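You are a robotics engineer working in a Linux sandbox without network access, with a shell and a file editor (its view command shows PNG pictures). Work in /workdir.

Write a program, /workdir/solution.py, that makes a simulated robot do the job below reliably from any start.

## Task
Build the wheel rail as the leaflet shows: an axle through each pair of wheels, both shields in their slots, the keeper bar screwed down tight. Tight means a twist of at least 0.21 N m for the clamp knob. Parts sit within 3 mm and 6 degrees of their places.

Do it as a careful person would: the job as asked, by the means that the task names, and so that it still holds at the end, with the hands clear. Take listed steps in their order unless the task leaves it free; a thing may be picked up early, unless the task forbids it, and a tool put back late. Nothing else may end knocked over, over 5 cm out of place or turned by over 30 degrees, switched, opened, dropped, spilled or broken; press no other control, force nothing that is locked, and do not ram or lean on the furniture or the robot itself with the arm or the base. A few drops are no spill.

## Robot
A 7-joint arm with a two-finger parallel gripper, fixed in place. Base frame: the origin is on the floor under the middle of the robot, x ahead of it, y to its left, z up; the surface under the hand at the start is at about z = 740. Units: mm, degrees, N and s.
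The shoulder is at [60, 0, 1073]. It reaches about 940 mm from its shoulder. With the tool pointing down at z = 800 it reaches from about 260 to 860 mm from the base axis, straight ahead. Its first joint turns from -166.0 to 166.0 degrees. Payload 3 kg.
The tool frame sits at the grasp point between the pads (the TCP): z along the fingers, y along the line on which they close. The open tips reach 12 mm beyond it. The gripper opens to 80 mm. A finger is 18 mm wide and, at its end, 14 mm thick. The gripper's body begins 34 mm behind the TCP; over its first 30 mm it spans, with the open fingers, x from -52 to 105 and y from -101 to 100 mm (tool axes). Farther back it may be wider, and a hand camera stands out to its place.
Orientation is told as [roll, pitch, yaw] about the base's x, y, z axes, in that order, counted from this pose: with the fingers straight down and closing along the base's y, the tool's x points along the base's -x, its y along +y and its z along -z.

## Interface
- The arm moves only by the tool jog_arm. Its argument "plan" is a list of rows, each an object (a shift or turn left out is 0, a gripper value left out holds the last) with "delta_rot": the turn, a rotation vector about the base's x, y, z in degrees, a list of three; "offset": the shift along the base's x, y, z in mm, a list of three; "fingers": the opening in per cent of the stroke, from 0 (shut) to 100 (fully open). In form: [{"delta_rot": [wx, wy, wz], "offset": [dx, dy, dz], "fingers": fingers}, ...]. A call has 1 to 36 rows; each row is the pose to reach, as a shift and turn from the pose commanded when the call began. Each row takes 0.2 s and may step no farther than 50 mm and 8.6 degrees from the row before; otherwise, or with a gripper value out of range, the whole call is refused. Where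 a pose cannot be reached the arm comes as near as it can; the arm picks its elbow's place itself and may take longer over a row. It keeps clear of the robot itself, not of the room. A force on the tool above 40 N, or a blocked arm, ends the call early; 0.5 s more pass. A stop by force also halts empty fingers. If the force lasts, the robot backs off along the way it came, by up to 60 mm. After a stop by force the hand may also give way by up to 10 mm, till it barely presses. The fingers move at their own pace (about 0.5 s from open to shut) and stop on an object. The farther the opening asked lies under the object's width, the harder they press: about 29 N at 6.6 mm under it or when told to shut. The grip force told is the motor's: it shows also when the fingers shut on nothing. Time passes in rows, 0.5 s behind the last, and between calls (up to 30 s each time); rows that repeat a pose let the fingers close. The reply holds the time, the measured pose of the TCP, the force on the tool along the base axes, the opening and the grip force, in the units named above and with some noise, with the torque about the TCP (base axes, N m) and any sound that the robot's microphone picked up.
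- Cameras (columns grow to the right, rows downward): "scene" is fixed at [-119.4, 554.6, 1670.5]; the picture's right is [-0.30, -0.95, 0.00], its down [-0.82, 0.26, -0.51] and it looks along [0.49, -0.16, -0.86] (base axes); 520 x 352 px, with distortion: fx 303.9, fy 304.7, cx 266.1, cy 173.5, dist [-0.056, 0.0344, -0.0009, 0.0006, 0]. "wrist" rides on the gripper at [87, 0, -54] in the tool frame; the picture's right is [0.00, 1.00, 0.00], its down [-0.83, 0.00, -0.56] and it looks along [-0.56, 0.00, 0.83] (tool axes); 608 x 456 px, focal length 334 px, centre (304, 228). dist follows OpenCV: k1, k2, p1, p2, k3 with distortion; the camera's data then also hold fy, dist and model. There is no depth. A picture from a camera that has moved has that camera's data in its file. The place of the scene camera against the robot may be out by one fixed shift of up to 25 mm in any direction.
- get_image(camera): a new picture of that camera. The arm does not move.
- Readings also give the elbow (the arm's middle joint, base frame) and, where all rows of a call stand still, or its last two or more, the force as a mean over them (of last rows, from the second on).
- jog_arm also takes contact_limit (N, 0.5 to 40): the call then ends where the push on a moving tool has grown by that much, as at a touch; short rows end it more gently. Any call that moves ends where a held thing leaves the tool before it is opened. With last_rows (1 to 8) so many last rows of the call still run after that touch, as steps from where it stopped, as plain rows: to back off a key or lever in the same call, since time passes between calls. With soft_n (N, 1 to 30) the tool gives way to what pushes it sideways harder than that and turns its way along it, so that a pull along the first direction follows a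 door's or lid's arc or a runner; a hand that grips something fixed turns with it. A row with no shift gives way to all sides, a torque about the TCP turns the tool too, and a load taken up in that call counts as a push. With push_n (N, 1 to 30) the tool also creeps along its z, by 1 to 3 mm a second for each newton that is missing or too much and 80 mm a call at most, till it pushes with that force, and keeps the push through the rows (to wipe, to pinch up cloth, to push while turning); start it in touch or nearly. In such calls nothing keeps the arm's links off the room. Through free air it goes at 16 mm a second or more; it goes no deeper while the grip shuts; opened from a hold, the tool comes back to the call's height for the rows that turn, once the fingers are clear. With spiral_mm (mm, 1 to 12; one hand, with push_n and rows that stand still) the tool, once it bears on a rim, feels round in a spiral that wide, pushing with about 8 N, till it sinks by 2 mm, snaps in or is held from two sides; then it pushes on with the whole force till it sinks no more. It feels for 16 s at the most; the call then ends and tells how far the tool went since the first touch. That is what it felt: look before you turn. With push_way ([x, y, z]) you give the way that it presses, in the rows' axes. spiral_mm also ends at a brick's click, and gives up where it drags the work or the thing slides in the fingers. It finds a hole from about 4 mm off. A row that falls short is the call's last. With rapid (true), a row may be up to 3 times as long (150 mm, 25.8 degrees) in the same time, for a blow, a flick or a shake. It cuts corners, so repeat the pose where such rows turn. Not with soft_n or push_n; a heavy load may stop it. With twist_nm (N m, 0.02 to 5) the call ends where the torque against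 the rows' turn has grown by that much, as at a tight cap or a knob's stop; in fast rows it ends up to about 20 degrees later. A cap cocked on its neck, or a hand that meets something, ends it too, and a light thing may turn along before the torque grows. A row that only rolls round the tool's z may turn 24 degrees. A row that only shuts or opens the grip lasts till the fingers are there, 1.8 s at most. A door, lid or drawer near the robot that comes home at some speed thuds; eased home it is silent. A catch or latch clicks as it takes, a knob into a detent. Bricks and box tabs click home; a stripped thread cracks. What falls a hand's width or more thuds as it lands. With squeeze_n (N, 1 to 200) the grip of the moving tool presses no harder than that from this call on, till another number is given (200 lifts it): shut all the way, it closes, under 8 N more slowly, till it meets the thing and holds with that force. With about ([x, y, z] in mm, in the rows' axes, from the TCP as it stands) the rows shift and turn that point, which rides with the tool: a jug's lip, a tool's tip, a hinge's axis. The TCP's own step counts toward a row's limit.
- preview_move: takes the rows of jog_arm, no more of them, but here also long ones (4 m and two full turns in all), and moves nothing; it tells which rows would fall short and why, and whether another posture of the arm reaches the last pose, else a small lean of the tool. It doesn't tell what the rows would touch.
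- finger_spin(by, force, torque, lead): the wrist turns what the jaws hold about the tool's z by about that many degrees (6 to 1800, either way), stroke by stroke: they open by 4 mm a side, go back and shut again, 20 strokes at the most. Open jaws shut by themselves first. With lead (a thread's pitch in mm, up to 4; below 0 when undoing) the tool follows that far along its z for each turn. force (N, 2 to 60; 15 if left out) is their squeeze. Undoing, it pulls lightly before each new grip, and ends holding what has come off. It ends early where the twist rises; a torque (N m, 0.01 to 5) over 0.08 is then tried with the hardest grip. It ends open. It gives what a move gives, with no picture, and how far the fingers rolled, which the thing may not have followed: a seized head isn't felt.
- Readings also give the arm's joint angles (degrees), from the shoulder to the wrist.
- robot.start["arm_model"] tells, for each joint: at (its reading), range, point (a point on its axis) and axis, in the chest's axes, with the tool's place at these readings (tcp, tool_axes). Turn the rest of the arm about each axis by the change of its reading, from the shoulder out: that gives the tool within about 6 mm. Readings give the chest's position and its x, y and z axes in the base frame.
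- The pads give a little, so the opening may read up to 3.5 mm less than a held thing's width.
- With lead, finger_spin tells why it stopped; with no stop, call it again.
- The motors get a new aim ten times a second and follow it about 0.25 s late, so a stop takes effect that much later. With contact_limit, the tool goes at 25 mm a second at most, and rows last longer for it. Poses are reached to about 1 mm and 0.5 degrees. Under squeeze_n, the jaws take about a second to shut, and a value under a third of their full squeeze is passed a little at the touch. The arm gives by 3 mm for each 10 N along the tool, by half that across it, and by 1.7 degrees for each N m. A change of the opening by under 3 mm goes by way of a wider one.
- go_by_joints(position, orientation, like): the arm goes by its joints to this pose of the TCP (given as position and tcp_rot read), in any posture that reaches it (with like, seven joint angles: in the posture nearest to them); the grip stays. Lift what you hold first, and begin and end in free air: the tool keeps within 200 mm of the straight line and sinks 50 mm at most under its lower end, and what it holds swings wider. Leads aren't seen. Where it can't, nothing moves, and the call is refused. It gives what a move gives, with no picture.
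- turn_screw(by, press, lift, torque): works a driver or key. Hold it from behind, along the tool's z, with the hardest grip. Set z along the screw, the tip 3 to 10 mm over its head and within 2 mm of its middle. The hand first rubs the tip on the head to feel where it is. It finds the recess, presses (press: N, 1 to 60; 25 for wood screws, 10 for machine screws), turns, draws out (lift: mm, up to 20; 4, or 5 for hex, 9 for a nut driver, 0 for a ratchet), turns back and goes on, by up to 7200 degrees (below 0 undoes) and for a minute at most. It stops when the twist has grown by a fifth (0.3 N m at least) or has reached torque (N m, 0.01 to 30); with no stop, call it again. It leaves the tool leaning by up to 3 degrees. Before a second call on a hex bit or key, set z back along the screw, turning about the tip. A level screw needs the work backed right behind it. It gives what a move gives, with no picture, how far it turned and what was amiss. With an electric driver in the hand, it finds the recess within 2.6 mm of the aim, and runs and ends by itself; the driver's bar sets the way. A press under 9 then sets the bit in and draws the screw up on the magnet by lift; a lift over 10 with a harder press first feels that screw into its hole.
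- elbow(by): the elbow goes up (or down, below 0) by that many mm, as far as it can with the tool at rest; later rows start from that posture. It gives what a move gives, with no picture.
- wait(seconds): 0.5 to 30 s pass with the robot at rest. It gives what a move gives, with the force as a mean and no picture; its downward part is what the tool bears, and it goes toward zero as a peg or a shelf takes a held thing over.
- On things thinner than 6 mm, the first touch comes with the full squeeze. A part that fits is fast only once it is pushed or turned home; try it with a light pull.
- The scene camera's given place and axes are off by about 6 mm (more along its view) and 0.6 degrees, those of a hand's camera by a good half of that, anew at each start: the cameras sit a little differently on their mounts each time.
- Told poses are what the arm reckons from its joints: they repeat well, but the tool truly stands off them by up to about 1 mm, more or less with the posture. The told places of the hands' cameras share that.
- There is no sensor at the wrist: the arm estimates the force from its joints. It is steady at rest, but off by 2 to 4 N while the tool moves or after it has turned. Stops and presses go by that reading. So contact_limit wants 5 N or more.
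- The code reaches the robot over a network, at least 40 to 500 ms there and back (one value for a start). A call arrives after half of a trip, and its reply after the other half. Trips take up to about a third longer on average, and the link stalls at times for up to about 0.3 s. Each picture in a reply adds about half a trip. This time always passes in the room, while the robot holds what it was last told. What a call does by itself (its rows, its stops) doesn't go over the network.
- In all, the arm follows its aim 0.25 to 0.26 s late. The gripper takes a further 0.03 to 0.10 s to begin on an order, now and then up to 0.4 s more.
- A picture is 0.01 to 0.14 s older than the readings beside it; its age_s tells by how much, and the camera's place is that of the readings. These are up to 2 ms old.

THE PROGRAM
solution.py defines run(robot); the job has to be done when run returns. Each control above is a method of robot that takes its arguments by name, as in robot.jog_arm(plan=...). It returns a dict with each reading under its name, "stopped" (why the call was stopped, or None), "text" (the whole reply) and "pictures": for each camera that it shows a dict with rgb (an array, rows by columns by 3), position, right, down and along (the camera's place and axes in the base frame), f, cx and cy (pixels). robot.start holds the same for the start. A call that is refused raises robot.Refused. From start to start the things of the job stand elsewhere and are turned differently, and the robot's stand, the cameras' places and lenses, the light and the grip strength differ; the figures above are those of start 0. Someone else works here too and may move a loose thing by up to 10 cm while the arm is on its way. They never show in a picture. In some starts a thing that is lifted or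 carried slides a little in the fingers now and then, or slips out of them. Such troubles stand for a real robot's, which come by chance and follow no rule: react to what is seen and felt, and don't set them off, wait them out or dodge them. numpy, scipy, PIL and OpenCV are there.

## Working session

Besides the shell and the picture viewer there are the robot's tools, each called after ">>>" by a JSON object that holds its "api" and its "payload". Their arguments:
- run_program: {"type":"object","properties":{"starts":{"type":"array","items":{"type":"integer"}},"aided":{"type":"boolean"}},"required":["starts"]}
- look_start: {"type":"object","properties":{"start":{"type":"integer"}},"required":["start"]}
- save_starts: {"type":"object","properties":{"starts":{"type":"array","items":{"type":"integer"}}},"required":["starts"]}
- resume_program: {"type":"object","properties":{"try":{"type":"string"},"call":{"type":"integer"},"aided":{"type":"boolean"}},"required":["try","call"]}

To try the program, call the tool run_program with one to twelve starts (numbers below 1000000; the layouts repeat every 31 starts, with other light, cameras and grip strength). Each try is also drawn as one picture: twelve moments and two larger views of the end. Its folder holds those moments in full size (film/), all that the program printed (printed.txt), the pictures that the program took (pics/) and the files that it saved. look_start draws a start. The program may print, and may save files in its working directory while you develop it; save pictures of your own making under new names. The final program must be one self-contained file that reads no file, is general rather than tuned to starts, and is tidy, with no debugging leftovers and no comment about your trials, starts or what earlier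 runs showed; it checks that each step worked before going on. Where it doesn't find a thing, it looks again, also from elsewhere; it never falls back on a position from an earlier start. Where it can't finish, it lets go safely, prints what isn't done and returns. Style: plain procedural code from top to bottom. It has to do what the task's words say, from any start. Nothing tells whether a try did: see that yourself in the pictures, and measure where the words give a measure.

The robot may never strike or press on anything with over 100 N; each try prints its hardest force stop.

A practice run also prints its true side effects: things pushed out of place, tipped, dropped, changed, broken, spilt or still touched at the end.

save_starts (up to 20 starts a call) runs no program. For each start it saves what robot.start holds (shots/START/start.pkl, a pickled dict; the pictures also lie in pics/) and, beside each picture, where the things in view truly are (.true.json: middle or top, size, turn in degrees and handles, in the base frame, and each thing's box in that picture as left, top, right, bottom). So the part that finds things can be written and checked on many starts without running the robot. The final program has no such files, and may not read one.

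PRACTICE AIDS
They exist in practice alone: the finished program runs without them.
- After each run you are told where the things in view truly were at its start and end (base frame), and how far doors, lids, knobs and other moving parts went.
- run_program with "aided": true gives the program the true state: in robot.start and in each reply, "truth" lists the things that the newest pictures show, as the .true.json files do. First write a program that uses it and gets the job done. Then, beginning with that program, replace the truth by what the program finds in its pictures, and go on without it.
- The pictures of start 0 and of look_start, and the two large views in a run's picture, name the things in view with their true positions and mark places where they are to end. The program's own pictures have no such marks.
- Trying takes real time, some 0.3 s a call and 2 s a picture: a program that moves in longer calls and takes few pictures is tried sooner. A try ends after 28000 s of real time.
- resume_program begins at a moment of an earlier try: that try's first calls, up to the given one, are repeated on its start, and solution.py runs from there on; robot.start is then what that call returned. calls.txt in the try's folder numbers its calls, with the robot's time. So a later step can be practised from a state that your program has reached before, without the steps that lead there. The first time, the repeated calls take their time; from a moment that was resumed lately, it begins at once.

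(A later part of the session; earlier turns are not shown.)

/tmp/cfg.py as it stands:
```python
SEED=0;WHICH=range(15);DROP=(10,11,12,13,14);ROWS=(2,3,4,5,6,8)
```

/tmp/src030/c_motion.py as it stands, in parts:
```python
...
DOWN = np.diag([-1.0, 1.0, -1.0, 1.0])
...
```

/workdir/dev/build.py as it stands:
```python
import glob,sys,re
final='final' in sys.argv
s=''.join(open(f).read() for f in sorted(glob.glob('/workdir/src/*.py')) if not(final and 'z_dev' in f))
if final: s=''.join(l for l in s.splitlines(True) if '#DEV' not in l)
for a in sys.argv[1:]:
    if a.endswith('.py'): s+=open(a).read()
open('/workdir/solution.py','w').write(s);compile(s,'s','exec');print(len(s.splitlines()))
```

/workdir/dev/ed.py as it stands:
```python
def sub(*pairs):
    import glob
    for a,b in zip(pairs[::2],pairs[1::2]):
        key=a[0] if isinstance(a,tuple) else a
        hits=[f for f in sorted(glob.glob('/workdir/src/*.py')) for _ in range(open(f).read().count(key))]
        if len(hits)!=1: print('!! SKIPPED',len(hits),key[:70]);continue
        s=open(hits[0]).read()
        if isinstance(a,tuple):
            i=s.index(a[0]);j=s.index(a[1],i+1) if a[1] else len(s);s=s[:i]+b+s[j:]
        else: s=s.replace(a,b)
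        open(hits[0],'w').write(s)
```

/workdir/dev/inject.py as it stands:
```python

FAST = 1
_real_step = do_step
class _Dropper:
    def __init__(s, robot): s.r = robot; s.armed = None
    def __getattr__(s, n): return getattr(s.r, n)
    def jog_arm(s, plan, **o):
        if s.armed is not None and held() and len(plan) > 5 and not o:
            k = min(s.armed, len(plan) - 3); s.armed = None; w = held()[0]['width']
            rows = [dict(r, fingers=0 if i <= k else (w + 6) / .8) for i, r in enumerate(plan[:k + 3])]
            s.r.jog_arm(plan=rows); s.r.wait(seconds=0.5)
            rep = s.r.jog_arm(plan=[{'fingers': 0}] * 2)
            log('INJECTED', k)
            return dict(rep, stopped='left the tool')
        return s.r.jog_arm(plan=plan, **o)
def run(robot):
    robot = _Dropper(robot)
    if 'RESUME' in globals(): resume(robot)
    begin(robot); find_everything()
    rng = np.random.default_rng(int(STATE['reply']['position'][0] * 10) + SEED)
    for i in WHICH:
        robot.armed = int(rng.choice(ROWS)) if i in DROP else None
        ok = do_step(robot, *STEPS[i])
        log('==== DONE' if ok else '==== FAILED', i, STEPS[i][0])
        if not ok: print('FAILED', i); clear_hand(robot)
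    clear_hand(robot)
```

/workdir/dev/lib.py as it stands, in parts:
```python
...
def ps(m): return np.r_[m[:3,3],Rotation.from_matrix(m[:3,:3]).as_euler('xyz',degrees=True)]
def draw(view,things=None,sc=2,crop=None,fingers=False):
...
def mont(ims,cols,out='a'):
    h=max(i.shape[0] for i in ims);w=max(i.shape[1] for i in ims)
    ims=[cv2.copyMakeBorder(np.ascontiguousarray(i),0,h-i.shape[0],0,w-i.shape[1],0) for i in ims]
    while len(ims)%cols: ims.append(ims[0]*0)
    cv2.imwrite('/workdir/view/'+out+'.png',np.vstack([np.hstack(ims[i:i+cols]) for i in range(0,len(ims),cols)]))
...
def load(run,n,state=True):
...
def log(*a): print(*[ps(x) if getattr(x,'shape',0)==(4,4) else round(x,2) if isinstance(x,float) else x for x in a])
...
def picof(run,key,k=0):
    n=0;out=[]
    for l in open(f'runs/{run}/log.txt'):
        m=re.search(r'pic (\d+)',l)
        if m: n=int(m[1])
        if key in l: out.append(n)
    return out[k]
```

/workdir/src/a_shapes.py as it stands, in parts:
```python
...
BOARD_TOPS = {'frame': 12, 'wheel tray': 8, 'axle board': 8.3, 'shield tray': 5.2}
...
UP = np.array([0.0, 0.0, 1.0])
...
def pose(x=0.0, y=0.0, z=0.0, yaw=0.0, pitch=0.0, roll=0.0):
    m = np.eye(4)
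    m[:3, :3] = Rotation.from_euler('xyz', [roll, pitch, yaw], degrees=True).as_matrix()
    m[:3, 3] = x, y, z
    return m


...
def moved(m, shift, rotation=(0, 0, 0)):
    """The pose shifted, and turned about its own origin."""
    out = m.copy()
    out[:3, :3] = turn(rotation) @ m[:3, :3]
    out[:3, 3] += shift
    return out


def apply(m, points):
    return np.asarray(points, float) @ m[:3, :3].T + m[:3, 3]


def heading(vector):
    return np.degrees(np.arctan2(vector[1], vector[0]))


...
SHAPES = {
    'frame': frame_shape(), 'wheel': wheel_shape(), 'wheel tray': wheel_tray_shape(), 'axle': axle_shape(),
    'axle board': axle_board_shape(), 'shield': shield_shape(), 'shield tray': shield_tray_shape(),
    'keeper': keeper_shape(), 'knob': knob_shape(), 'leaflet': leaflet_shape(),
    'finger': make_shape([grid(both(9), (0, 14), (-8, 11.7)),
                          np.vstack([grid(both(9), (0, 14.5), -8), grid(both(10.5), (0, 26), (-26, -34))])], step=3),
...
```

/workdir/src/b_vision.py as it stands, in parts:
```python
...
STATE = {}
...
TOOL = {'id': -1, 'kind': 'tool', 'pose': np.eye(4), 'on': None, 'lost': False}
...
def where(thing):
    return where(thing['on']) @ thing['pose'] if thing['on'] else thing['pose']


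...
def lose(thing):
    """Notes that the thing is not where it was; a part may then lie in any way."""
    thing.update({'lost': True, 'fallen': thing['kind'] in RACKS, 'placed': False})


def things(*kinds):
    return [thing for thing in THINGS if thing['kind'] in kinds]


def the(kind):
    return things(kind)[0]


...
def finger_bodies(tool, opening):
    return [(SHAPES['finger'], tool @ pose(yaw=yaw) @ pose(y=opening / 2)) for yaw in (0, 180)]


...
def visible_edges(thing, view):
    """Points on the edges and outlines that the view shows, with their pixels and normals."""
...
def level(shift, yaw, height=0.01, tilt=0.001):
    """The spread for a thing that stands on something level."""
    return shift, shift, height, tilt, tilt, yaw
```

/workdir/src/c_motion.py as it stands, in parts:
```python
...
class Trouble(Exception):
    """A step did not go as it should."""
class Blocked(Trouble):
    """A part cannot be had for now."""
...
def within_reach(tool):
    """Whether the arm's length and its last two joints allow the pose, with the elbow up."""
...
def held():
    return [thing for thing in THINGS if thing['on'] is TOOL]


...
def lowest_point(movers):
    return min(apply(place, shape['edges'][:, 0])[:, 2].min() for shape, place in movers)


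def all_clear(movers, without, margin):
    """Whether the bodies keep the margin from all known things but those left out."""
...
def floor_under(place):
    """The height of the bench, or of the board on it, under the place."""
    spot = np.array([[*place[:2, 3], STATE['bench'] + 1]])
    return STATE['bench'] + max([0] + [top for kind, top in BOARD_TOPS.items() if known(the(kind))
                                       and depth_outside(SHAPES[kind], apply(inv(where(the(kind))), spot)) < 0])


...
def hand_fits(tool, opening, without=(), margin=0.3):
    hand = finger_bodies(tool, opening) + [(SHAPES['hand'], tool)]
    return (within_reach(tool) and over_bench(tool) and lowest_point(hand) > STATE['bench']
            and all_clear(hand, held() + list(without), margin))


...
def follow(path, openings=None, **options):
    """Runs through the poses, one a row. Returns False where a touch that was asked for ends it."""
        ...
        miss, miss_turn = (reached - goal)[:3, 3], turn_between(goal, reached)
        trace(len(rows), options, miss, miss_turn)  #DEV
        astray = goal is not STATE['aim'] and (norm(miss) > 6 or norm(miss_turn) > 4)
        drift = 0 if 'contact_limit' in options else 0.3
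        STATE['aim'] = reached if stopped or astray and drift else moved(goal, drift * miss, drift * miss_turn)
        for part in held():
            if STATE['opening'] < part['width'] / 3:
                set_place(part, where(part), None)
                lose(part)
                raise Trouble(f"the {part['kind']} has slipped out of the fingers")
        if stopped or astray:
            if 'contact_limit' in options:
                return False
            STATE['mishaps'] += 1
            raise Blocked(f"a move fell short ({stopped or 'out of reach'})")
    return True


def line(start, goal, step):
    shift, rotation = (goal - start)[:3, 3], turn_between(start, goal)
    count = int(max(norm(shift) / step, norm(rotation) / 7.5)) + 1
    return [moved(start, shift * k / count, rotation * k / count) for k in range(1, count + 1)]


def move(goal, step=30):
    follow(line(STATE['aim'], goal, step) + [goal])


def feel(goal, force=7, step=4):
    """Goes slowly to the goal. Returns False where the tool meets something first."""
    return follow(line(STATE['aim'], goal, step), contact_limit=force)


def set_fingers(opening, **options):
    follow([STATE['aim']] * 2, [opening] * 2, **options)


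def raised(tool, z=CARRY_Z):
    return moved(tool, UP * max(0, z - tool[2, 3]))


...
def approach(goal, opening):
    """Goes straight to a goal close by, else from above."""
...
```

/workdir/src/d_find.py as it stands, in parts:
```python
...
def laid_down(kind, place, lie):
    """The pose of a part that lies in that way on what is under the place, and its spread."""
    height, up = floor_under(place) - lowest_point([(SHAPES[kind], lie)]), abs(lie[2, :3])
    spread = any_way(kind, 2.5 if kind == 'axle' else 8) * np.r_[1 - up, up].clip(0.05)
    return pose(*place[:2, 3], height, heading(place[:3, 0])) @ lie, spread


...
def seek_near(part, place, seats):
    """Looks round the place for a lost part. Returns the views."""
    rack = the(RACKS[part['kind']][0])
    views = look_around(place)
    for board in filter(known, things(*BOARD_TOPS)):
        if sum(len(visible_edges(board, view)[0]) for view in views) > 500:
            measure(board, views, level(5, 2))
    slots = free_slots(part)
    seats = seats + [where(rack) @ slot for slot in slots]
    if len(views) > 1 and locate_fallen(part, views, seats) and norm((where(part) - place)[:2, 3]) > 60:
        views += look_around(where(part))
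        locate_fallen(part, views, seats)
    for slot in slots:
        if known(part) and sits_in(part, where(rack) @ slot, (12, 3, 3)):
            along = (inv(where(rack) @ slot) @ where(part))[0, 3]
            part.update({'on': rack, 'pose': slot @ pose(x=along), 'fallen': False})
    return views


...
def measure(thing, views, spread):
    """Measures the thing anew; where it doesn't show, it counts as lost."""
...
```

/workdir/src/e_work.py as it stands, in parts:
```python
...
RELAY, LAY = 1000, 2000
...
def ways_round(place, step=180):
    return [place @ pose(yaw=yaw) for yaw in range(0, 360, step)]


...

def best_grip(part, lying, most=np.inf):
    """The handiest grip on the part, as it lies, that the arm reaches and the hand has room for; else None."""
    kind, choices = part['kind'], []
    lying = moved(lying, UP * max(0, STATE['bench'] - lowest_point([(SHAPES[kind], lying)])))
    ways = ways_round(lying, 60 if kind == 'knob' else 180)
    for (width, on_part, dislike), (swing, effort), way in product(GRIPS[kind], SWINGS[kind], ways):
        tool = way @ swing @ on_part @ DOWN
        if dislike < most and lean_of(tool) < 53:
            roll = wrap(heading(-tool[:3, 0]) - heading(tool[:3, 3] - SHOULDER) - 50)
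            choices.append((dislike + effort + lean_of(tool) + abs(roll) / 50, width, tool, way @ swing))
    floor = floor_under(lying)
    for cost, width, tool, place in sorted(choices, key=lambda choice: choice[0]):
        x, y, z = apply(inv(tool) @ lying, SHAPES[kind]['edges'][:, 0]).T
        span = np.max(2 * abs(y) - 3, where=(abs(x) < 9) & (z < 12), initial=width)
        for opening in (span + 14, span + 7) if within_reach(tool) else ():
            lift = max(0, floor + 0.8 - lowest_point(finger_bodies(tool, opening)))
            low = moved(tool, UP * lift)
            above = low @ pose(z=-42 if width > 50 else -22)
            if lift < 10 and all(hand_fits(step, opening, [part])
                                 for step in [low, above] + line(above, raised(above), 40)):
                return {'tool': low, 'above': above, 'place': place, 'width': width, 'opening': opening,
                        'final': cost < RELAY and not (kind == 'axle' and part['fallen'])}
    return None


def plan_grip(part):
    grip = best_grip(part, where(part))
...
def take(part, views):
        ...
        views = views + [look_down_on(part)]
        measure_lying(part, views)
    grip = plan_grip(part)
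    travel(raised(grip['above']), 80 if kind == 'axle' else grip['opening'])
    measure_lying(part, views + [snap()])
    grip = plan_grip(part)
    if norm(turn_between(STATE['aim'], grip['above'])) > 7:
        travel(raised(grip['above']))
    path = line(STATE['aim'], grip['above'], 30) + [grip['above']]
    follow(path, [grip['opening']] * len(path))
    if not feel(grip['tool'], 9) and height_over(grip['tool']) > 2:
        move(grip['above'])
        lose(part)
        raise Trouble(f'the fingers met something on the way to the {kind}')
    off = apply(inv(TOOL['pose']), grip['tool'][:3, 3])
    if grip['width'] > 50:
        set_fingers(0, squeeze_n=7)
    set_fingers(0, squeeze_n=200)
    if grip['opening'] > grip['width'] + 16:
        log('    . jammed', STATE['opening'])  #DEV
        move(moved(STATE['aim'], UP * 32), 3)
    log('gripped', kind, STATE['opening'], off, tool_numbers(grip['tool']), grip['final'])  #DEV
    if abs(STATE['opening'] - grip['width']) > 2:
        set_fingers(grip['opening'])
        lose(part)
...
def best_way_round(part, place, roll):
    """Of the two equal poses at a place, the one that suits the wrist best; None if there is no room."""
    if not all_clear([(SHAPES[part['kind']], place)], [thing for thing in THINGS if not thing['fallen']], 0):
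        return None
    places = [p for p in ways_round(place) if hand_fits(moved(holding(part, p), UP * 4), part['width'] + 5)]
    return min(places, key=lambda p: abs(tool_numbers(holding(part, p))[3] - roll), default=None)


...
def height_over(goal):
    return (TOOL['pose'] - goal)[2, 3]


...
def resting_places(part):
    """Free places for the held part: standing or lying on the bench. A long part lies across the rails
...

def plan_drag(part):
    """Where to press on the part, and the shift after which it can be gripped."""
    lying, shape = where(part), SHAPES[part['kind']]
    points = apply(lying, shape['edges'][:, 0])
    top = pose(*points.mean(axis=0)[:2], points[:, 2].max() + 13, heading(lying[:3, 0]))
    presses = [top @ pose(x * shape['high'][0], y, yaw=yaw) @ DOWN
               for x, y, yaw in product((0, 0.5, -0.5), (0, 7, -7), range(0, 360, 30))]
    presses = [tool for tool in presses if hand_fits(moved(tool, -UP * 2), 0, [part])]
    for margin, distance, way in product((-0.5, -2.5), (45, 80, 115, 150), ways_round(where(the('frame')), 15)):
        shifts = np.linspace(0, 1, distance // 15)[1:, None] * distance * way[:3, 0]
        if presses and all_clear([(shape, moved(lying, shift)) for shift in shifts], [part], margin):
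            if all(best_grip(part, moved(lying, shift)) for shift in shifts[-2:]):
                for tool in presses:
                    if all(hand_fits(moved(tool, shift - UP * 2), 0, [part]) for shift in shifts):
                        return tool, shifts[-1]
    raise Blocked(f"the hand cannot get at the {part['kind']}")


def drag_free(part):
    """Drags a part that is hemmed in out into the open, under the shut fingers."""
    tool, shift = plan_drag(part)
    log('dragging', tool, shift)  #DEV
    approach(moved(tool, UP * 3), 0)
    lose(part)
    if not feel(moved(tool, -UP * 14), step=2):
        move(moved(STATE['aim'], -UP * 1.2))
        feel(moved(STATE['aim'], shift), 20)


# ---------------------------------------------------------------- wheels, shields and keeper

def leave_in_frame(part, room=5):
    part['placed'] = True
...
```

```bash
cd /workdir && cat > /tmp/e.py <<'E'
exec(open('dev/ed.py').read())
sub(('''        x, y, z = apply(inv(tool) @ lying, SHAPES''','''    return None


def plan_grip'''),'''        span = np.max(2 * abs(between_pads(kind, lying, tool, 12)) - 3, initial=width)
        for opening in (span + 14, span + 7) if within_reach(tool) else ():
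            lift = max(0, floor + 0.8 - lowest_point(finger_bodies(tool, opening)))
            low = moved(tool, UP * lift)
            above, bite = low @ pose(z=-42 if width > 50 else -22), between_pads(kind, lying, low, 10)
            if lift < 10 and (bite < -width / 4).any() and (bite > width / 4).any() and all(
                    hand_fits(step, opening, [part]) for step in [low, above] + line(above, raised(above), 40)):
                return {'tool': low, 'above': above, 'place': place, 'width': width, 'opening': opening,
                        'on floor': lift > 0 and kind in ('axle', 'shield'),
                        'final': cost < RELAY and not (kind == 'axle' and part['fallen'])}
''','def best_grip(','''def between_pads(kind, lying, tool, depth):
    """Where across the jaws those edge points of a part lie that are between the pads, up to that depth."""
    x, y, z = apply(inv(tool) @ lying, SHAPES[kind]['edges'][:, 0]).T
    return y[(abs(x) < 9) & (z < depth)]


def best_grip(''',
('''    path = line(STATE['aim'], grip['above'], 30) + [grip['above']]''','''        lose(part)
        raise Trouble(f'the fingers met'''),'''    path = line(STATE['aim'], grip['above'], 30) + [grip['above']]
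    wary = {'contact_limit': 12} if part['fallen'] else {}
    if follow(path, [grip['opening']] * len(path), **wary):
        feel(moved(grip['tool'], -UP * 3 * grip['on floor']), 9)
    if height_over(grip['tool']) > 2:
        move(raised(grip['above'], TOOL['pose'][2, 3] + 10))
''',
"    if grip['width'] > 50:\n        set_fingers(0, squeeze_n=7)","    if grip['width'] > 40:\n        set_fingers(0, squeeze_n=7)",
('def plan_drag(','# ---------------------------------------------------------------- wheels, shields'),'''def plan_drag(part):
    """Where to press on the part, and the shift after which it can be gripped, as it lies now or laid flat."""
    kind, lying, shape = part['kind'], where(part), SHAPES[part['kind']]
    points = apply(lying, shape['edges'][:, 0])
    top = pose(*points.mean(axis=0)[:2], points[:, 2].max() + 13, heading(lying[:3, 0]))
    presses = [top @ pose(x * shape['high'][0], y, yaw=yaw) @ DOWN
               for x, y, yaw in product((0, 0.5, -0.5), (0, 7, -7), range(0, 360, 30))]
    presses = [tool for tool in presses if hand_fits(moved(tool, -UP * 2), 0, [part])]
    flat = pose(roll=90 * round(heading(lying[2, 2:0:-1]) / 90))
    for margin, distance, way in product((-0.5, -2.5), (20, 45, 80, 115, 150), ways_round(where(the('frame')), 15)):
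        shifts = np.linspace(0, 1, distance // 15 + 3)[1:, None] * distance * way[:3, 0]
        places = [moved(lying, shift) for shift in shifts]
        if presses and all_clear([(shape, place) for place in places], [part], margin):
            if all(best_grip(part, laid_down(kind, p, flat)[0]) or best_grip(part, p) for p in places[-2:]):
                for tool in presses:
                    if all(hand_fits(moved(tool, shift - UP * 2), 0, [part]) for shift in shifts):
                        return tool, shifts[-1]
    raise Blocked(f'the hand cannot get at the {kind}')


def drag_free(part):
    """Drags a part that is hemmed in out into the open, under the shut fingers."""
    tool, shift = plan_drag(part)
    log('dragging', tool, shift)  #DEV
    approach(moved(tool, UP * 3), 0)
    lose(part)
    if not feel(moved(tool, -UP * 25), step=2):
        move(moved(STATE['aim'], -UP * 1.2))
        feel(moved(STATE['aim'], shift), 20)


''',
"for board in filter(known, things(*BOARD_TOPS)):\n        if sum(len(visible_edges(board, view)[0]) for view in views) > 500:\n            measure(board, views, level(5, 2))",
"for thing in filter(known, things(*BOARD_TOPS, 'keeper')):\n        if not thing['placed'] and sum(len(visible_edges(thing, view)[0]) for view in views) > 500:\n            measure(thing, views, level(5, 2))")
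E
python /tmp/e.py; grep -n "dragging" -A8 runs/031_start8/log.txt | grep "contact_limit\|\. 2 " | cut -c1-130 | head -12; cat dev/resume.py; python - <<'E'
exec(open('/workdir/dev/lib.py').read())
for r,k in (('031_start1',0),('031_start7',0),('031_start8',1),('031_start2',0)): print(r,picof(r,'shield has slipped',k))
E
```

```text
848-679     . 6 {'contact_limit': 9} [402.3 449.6 775.7] [0.29 0.85 0.81] [-0.12 0.16 0.17] [0.5, 0.5, -0.8] -0.06 0.00 19.00 [14,
849-681     . 9 {'contact_limit': 7} [402.1 448.9 765.3] [0.09 0.15 7.41] [-0.04 0.22 0.07] [-0.7, -1.2, -0.4] 0.07 0.00 18.50 [15
850-682     . 2  [402.1 449.0 765.2] [0.00 0.10 1.10] [0.06 -0.08 -0.00] [-0.5, -2.0, 2.8] 0.10 0.00 18.70 [15, 41, 34, 119, -44, 
851-687     . 21 {'contact_limit': 20} [338.7 498.7 764.0] [-0.30 0.60 -0.43] [-0.10 -0.04 0.10] [0.9, 1.4, 0.7] 0.04 0.00 18.50 [
882-713     . 6 {'contact_limit': 9} [391.8 455.9 760.3] [-0.18 0.41 0.11] [0.06 -0.08 0.01] [0.1, -0.2, 0.1] 0.07 0.00 16.30 [40,
883-714     . 9 {'contact_limit': 7} [392.0 455.9 756.0] [0.02 0.41 12.8] [-0.00 -0.00 0.01] [-1.6, 0.0, 2.6] -0.04 0.00 16.80 [40
884-716     . 2  [392.0 455.9 756.0] [0.00 0.00 1.20] [0.06 -0.08 0.00] [-1.6, 0.0, 4.1] -0.04 0.00 16.60 [40, 36, 12, 121, -17, 2
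885-722     . 29 {'contact_limit': 20} [461.2 363.8 756.0] [-0.08 -0.31 0.84] [-0.02 0.02 -0.00] [-0.6, -0.5, 2.5] -0.12 0.00 16.8
981-790     . 6 {'contact_limit': 9} [436.9 396.6 760.8] [0.18 0.18 0.92] [-0.16 -0.12 -0.22] [0.5, 0.7, -1.2] -0.01 0.00 19.20 [3
982-792     . 9 {'contact_limit': 7} [436.8 396.4 756.1] [0.08 -0.02 13.2] [-0.16 -0.12 0.18] [-0.2, -1.1, 1.6] -0.10 0.00 18.40 [
983-793     . 2  [436.9 396.5 756.1] [0.10 0.10 1.20] [0.00 0.00 0.00] [-0.4, -1.5, 3.6] -0.08 0.00 19.20 [34, 34, 10, 124, -16, 2
984-796     . 12 {'contact_limit': 20} [463.8 360.5 756.0] [-0.18 -0.04 0.74] [0.06 -0.08 0.10] [-0.6, 1.4, 2.3] 0.08 0.00 18.60 [
"""python dev/resume.py 014_start19 PIC [extra.py] -> builds solution.py, prints the call number"""
import sys,base64,os
run,n=sys.argv[1],int(sys.argv[2])
open('/tmp/res.py','w').write('RESUME=%r\n'%base64.b64encode(open(f'/workdir/runs/{run}/v{n:03d}.pkl','rb').read()))
os.system('python /workdir/dev/build.py /tmp/res.py '+' '.join(sys.argv[3:]))
import glob
L=[l for l in open(f'/workdir/runs/{run}/calls.txt') if 'get_image' in l and 'scene' not in l]
t=float([l for l in open(f'/workdir/runs/{run}/log.txt') if l.strip().endswith(f'pic {n}')][0].split()[0])
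print(min(L,key=lambda l:abs(float(l.split()[1])-t)))
031_start1 93
031_start7 62
031_start8 102
031_start2 86
```

```bash
cd /workdir && sed -i "s/move(moved(STATE\['aim'\], -UP \* 1.2))/move(moved(STATE['aim'], -UP * 3))/" src/e_work.py; echo "SEED=0;WHICH=(13,);DROP=();ROWS=(2,)" > /tmp/cfg.py; python dev/resume.py 031_start8 103 dev/inject.py /tmp/cfg.py
```

```text
1853
377 653.6 s get_image
```

>>> {"api": "resume_program", "payload": {"try": "031_start8", "call": 377}}

```text
start 8: the program ran to its end; ended at 820 s after 71 calls; force stops 0; side effects: none; picture: runs/032_start8/film.png
truly, at the start (base frame, mm): wheel rail frame middle [452.0, 504.0, 764.0], turned 124.0 degrees; rail wheel middle [61.0, 680.0, 779.0], turned -56.0 degrees; rail wheel middle [109.0, 606.0, 779.0], turned -56.0 degrees; rail wheel middle [112.0, 714.0, 779.0], turned -56.0 degrees; rail wheel middle [161.0, 641.0, 779.0], turned -56.0 degrees; rail wheel middle [164.0, 748.0, 779.0], turned -56.0 degrees; rail wheel middle [213.0, 675.0, 779.0], turned -56.0 degrees; rail wheel middle [216.0, 783.0, 779.0], turned -56.0 degrees; rail wheel middle [264.0, 709.0, 779.0], turned -56.0 degrees; steel axle middle [618.0, 309.0, 766.0], turned -45.0 degrees; steel axle middle [649.0, 278.0, 766.0], turned -45.0 degrees; steel axle middle [680.0, 247.0, 766.0], turned -45.0 degrees; steel axle middle [711.0, 216.0, 766.0], turned -45.0 degrees; side shield middle [294.0, 335.0, 768.0], turned -46.0 degrees; side shield middle [324.0, 364.0, 768.0], turned -46.0 degrees; keeper bar middle [356.0, 394.0, 764.0], turned -46.0 degrees
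truly, at the end (base frame, mm): wheel rail frame middle [461.0, 506.0, 764.0], turned 127.0 degrees; rail wheel middle [418.0, 595.0, 783.0], turned -53.0 degrees; rail wheel middle [387.0, 571.0, 783.0], turned -53.0 degrees; steel axle middle [403.0, 583.0, 784.0], turned -53.0 degrees; side shield middle [336.0, 498.0, 742.0], turned -53.0 degrees; side shield middle [500.0, 537.0, 775.0], turned -53.0 degrees; keeper bar middle [356.0, 394.0, 764.0], turned -46.0 degrees; clamp knob middle [496.0, 121.0, 751.0], turned -38.0 degrees; wheel board middle [162.0, 696.0, 750.0], turned -56.0 degrees; shield board middle [325.0, 365.0, 750.0], turned -46.0 degrees; leaflet middle [655.0, 651.0, 873.0], turned -38.0 degrees
Trouble: the fingers met something on the way to the shield.
Trouble: there is no place to set the shield down.
Trouble: there is no place to set the shield down.
Trouble: there is no place to set the shield down.
Trouble: there is no place to set the shield down.
Trouble: there is no place to set the shield down.
Trouble: there is no place to set the shield down.
Trouble: there is no place to set the shield down.
Trouble: there is no place to set the shield down.
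Trouble: there is no place to set the shield down.
FAILED 13
```

```bash
cd /workdir && r=$(ls -d runs/* | tail -1); grep "sought\|TROUBLE\|gripped\|====\|dragg" $r/log.txt | cut -c1-120
```

```text
662 sought shield True [402.1 448.6 750.6 -72.1 0.05 -53.8]
662 dragging [402.1 448.6 772.6 -180.0 0.00 -143.8] [-44.6 6.22 0.00]
700 sought shield True [396.7 448.9 741.7 -89.6 0.02 127.1]
700 dragging [396.7 448.9 756.9 180.0 0.00 -142.9] [-63.1 49.2 -0.00]
748 sought shield True [336.2 499.2 741.7 -89.3 0.05 127.0]
774 TROUBLE the fingers met something on the way to the shield [269.5 586.8 775.1 178.6 0.10 -53.1] 52.90
783 sought shield True [336.3 499.0 741.4 -88.6 -0.02 127.0]
808 gripped shield 45.10 [0.47 0.52 -0.67] [623.9 70.4 753.5 56.7 0.70 1.17] False
809 TROUBLE there is no place to set the shield down [269.6 587.9 770.0 178.7 0.10 -53.1] 45.10
809 TROUBLE there is no place to set the shield down [269.6 587.9 770.0 178.7 0.10 -53.1] 45.10
809 TROUBLE there is no place to set the shield down [269.6 587.9 770.0 178.7 0.10 -53.1] 45.10
809 TROUBLE there is no place to set the shield down [269.6 587.9 770.0 178.7 0.10 -53.1] 45.10
809 TROUBLE there is no place to set the shield down [269.6 587.9 770.0 178.7 0.10 -53.1] 45.10
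809 TROUBLE there is no place to set the shield down [269.6 587.9 770.0 178.7 0.10 -53.1] 45.10
809 TROUBLE there is no place to set the shield down [269.6 587.9 770.0 178.7 0.10 -53.1] 45.10
809 TROUBLE there is no place to set the shield down [269.6 587.9 770.0 178.7 0.10 -53.1] 45.10
809 TROUBLE there is no place to set the shield down [269.6 587.9 770.0 178.7 0.10 -53.1] 45.10
809 ==== FAILED 13 shield
```

```bash
cd /workdir && grep -B4 "met something" runs/032_start8/log.txt | cut -c1-330;  cat > /tmp/e.py <<'E'
exec(open('dev/ed.py').read())
sub(('''            if lift < 10 and (bite <''','''                return {'tool': low'''),'''            catches = not lift or lift < 10 and (bite < -width / 4).any() and (bite > width / 4).any()
            way_in = [low, above] + line(above, raised(above), 40)
            if catches and all(hand_fits(step, opening, [part]) for step in way_in):
'''); 
E
python /tmp/e.py; cat > /tmp/v.py <<'E'
exec(open('dev/lib.py').read())
r='032_start8';n=picof(r,'met something')+1;v=load(r,n);ims=[draw(v,[],1)]
n=picof(r,'no place')+1;v=load(r,n);ims+=[draw(v,held(),1)];part=held()[0]
for p in list(resting_places(part))[:6]:
    q=best_way_round(part,p,0); print(ps(p),q is not None and bool(best_grip(part,q,LAY)))
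mont(ims,2)
E
python /tmp/v.py
```

```text
765 measure shield 0.75 1.00 [0.23 -0.04 0.02 0.03 -0.01 -0.00]
772     . 5 {'contact_limit': 12} [270.9 587.7 775.2] [0.29 0.25 -0.50] [-0.19 0.00 0.02] [0.3, 0.6, 1.6] 0.05 52.90 0.10 [45, 43, 25, 106, -27, 37, -39] 
773     . 7 {'contact_limit': 9} [271.4 587.6 765.4] [1.29 0.55 14.7] [-0.21 -0.14 -0.08] [0.0, -1.9, 0.0] -0.23 52.90 0.20 [46, 44, 24, 106, -28, 37, -39] ["stopped in row 5: the force on the tool changed by as much as was asked; the commanded pose now lies on the row's line, as far along as the tool got"]
774     . 2  [269.5 586.8 775.1] [-1.11 -0.65 -0.60] [0.29 -0.14 -0.08] [-0.2, -0.7, -2.8] 0.01 52.90 0.00 [45, 43, 25, 107, -27, 36, -39] 
774 TROUBLE the fingers met something on the way to the shield [269.5 586.8 775.1 178.6 0.10 -53.1] 52.90
[ 691.73  246.9   768.92   90.     -0.   -139.33] True
[691.73 246.9  768.92  90.     0.    40.67] False
[ 706.9   259.93  768.92   90.     -0.   -139.33] False
[706.9  259.93 768.92  90.     0.    40.67] False
[ 676.56  233.87  768.92   90.     -0.   -139.33] False
[676.56 233.87 768.92  90.     0.    40.67] False
```

View /workdir/view/a.png

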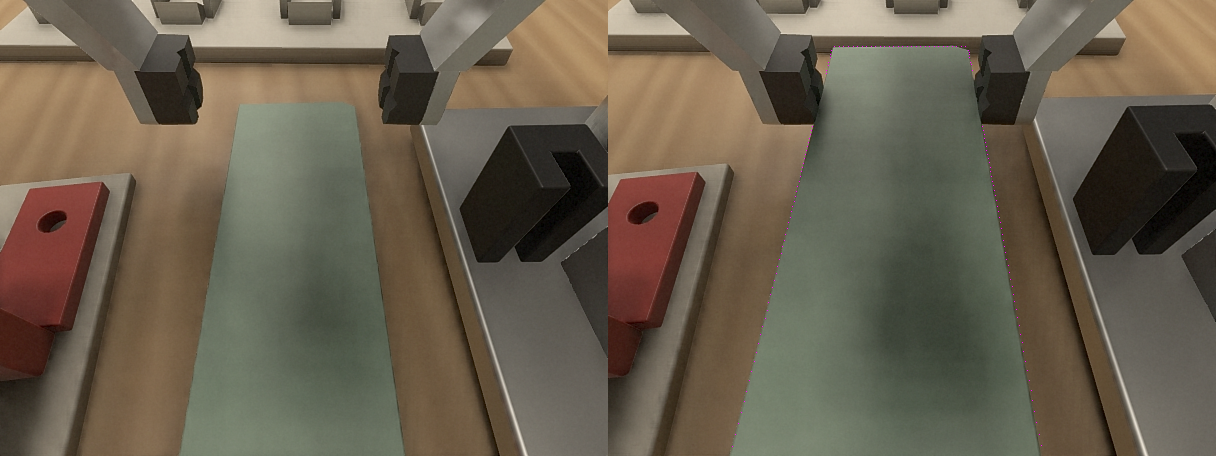

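```bash
cd /workdir && (timeout 250 python dev/t_fall.py wheel 60 2>&1 | tail -3 | cut -c1-200 > /tmp/b1 &) ; sleep 20; cat > /tmp/e.py <<'E'
exec(open('dev/ed.py').read())
sub("all(hand_fits(step, opening, [part]) for step in way_in)","all(hand_fits(step, opening, [part], margin) for step in way_in)",
"    floor = floor_under(lying)\n","    floor, margin = floor_under(lying), 1.1 if part['fallen'] else 0.3\n")
E
python /tmp/e.py; timeout 250 python dev/t_fall.py wheel 60 2>&1 | tail -3 | cut -c1-200; cat /tmp/b1;  python dev/resume.py 031_start8 103 dev/inject.py /tmp/cfg.py
```

```text
1854
377 653.6 s get_image
```

>>> {"api": "resume_program", "payload": {"try": "031_start8", "call": 377}}

```text
start 8: the program ran to its end; ended at 920 s after 87 calls; force stops 0; side effects: none; picture: runs/033_start8/film.png
truly, at the start (base frame, mm): wheel rail frame middle [452.0, 504.0, 764.0], turned 124.0 degrees; rail wheel middle [61.0, 680.0, 779.0], turned -56.0 degrees; rail wheel middle [109.0, 606.0, 779.0], turned -56.0 degrees; rail wheel middle [112.0, 714.0, 779.0], turned -56.0 degrees; rail wheel middle [161.0, 641.0, 779.0], turned -56.0 degrees; rail wheel middle [164.0, 748.0, 779.0], turned -56.0 degrees; rail wheel middle [213.0, 675.0, 779.0], turned -56.0 degrees; rail wheel middle [216.0, 783.0, 779.0], turned -56.0 degrees; rail wheel middle [264.0, 709.0, 779.0], turned -56.0 degrees; steel axle middle [618.0, 309.0, 766.0], turned -45.0 degrees; steel axle middle [649.0, 278.0, 766.0], turned -45.0 degrees; steel axle middle [680.0, 247.0, 766.0], turned -45.0 degrees; steel axle middle [711.0, 216.0, 766.0], turned -45.0 degrees; side shield middle [294.0, 335.0, 768.0], turned -46.0 degrees; side shield middle [324.0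, 364.0, 768.0], turned -46.0 degrees; keeper bar middle [356.0, 394.0, 764.0], turned -46.0 degrees
truly, at the end (base frame, mm): wheel rail frame middle [461.0, 506.0, 764.0], turned 127.0 degrees; rail wheel middle [457.0, 544.0, 783.0], turned -53.0 degrees; rail wheel middle [418.0, 595.0, 783.0], turned -53.0 degrees; rail wheel middle [495.0, 492.0, 783.0], turned -53.0 degrees; rail wheel middle [387.0, 571.0, 783.0], turned -53.0 degrees; rail wheel middle [535.0, 442.0, 783.0], turned -53.0 degrees; rail wheel middle [426.0, 521.0, 783.0], turned 127.0 degrees; rail wheel middle [503.0, 418.0, 783.0], turned -53.0 degrees; rail wheel middle [464.0, 468.0, 783.0], turned -53.0 degrees; steel axle middle [403.0, 583.0, 784.0], turned -53.0 degrees; steel axle middle [441.0, 532.0, 784.0], turned -53.0 degrees; steel axle middle [480.0, 481.0, 784.0], turned -53.0 degrees; steel axle middle [519.0, 429.0, 784.0], turned 127.0 degrees; side shield middle [420.0, 476.0, 775.0], turned -53.0 degrees; side shield middle [500.0, 537.0, 775.0], turned -53.0 degrees; keeper bar middle [356.0, 394.0, 764.0], turned -46.0 degrees
```

```bash
cd /workdir && r=$(ls -d runs/* | tail -1); grep "sought\|TROUBLE\|gripped\|====\|dragg" $r/log.txt | cut -c1-120
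```

```text
662 sought shield True [400.8 447.8 754.2 60.2 -0.05 126.2]
662 dragging [400.8 447.8 780.4 180.0 0.00 -53.8] [-73.7 31.2 0.00]
713 sought shield True [401.9 449.0 749.8 72.5 0.03 126.3]
713 dragging [401.9 449.0 771.6 180.0 0.00 36.3] [-73.7 31.2 -0.00]
769 sought shield True [395.8 452.5 747.3 85.0 0.28 127.0]
769 dragging [395.8 452.5 764.9 -180.0 0.00 -143.0] [69.3 -91.8 0.00]
819 sought shield True [461.8 362.8 741.7 89.4 -0.05 -53.0]
846 gripped shield 45.10 [0.11 0.14 -0.77] [546.0 28.2 755.4 98.8 -0.65 3.68] False
866 sought shield True [691.5 247.1 768.3 89.2 0.04 40.6]
892 gripped shield 3.00 [0.52 -0.19 0.36] [672.7 22.8 776.6 17.7 -36.8 -11.8] True
918 ==== DONE 13 shield
```

```bash
cd /workdir && cat dev/t_fall.py
```

```text
exec(open('dev/lib.py').read())
import warnings;warnings.simplefilter('ignore')
from collections import Counter
rng=np.random.default_rng(0)
kind=sys.argv[1];step={'wheel':7,'axle':11,'knob':16,'keeper':14,'shield':12}[kind]
lies={'wheel':[pose(roll=90),pose()],'axle':[pose()],'knob':[pose(),pose(roll=180),pose(roll=90),pose(roll=65)],'keeper':[pose(),pose(roll=83)],'shield':[pose(roll=90)]}[kind]
C=Counter();T=[0]
for run in sorted(glob.glob('runs/02[67]_*')):
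    run=os.path.basename(run)
    try: n=picof(run,f'DONE {step} ')
    except IndexError: continue
    load(run,n);F=where(the('frame'))
    p=[t for t in things(kind) if not t['placed']][0]
    if not known(p): continue
    a=where(p)[:2,3];b=(F@STEPS[step][1])[:2,3]
    for li,lie in enumerate(lies):
      k=0
      while k<int(sys.argv[2]):
        xy=a+(b-a)*rng.uniform(0,1.05)+rng.normal(0,55,2);spot=pose(*xy)
        if not over_bench(spot@DOWN,-90): continue
        place=pose(*xy,floor_under(spot)-lowest_point([(SHAPES[kind],lie)])+.2,rng.uniform(0,360))@lie
        if not all_clear([(SHAPES[kind],place)],[p],0): continue
        k+=1;p.update(on=None,pose=place,fallen=True);t0=time.time()
        g=best_grip(p,place)
        if g is None:
            try: plan_drag(p);g='drag';T.append(time.time()-t0)
            except Blocked: pass
        C[li,'none' if g is None else g if g=='drag' else 'final' if g['final'] else 'relay']+=1
        if g is None and len(sys.argv)>3: print(run,li,'r%d'%distance_out(place),ps(inv(F)@place).round(),'%.1fs'%(time.time()-t0),[t['kind'] for t in THINGS if t is not p and known(t) and too_near((SHAPES[kind],moved(place,UP*10)),bodies([t])[0],9)])
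print(sorted(C.items()),max(T))
```

```bash
cd /workdir && pkill -f t_fall; sed "s/^from collections import Counter/from collections import Counter\n_hf=hand_fits\ndef hand_fits(t,o,w=(),margin=0.3): return _hf(t,o,w,0.3)/" dev/t_fall.py > /tmp/t_fall0.py; (timeout 560 python /tmp/t_fall0.py wheel 2 > /tmp/b1 2>&1 &); timeout 560 python dev/t_fall.py wheel 2 v | cut -c1-200; cat /tmp/b1
```

```text
026_start40 0 r509 [ -17. -122.   15.   90.    0.  -25.] 1.5s ['keeper']
[((0, 'drag'), 4), ((0, 'none'), 1), ((0, 'relay'), 39), ((1, 'drag'), 1), ((1, 'final'), 37), ((1, 'relay'), 6)] 27.17127275466919
[((0, 'drag'), 2), ((0, 'relay'), 42), ((1, 'final'), 39), ((1, 'relay'), 5)] 4.31238579750061
```

```bash
cd /workdir && sed -i "s/print('FAILED', i); clear_hand(robot)/print('FAILED', i); break/" dev/inject.py; echo "SEED=1;WHICH=range(17);DROP=(6,10,11,12,13,14,15);ROWS=(2,3,4,5,6)" > /tmp/cfg.py; python dev/build.py dev/inject.py /tmp/cfg.py
```

```text
1853
```

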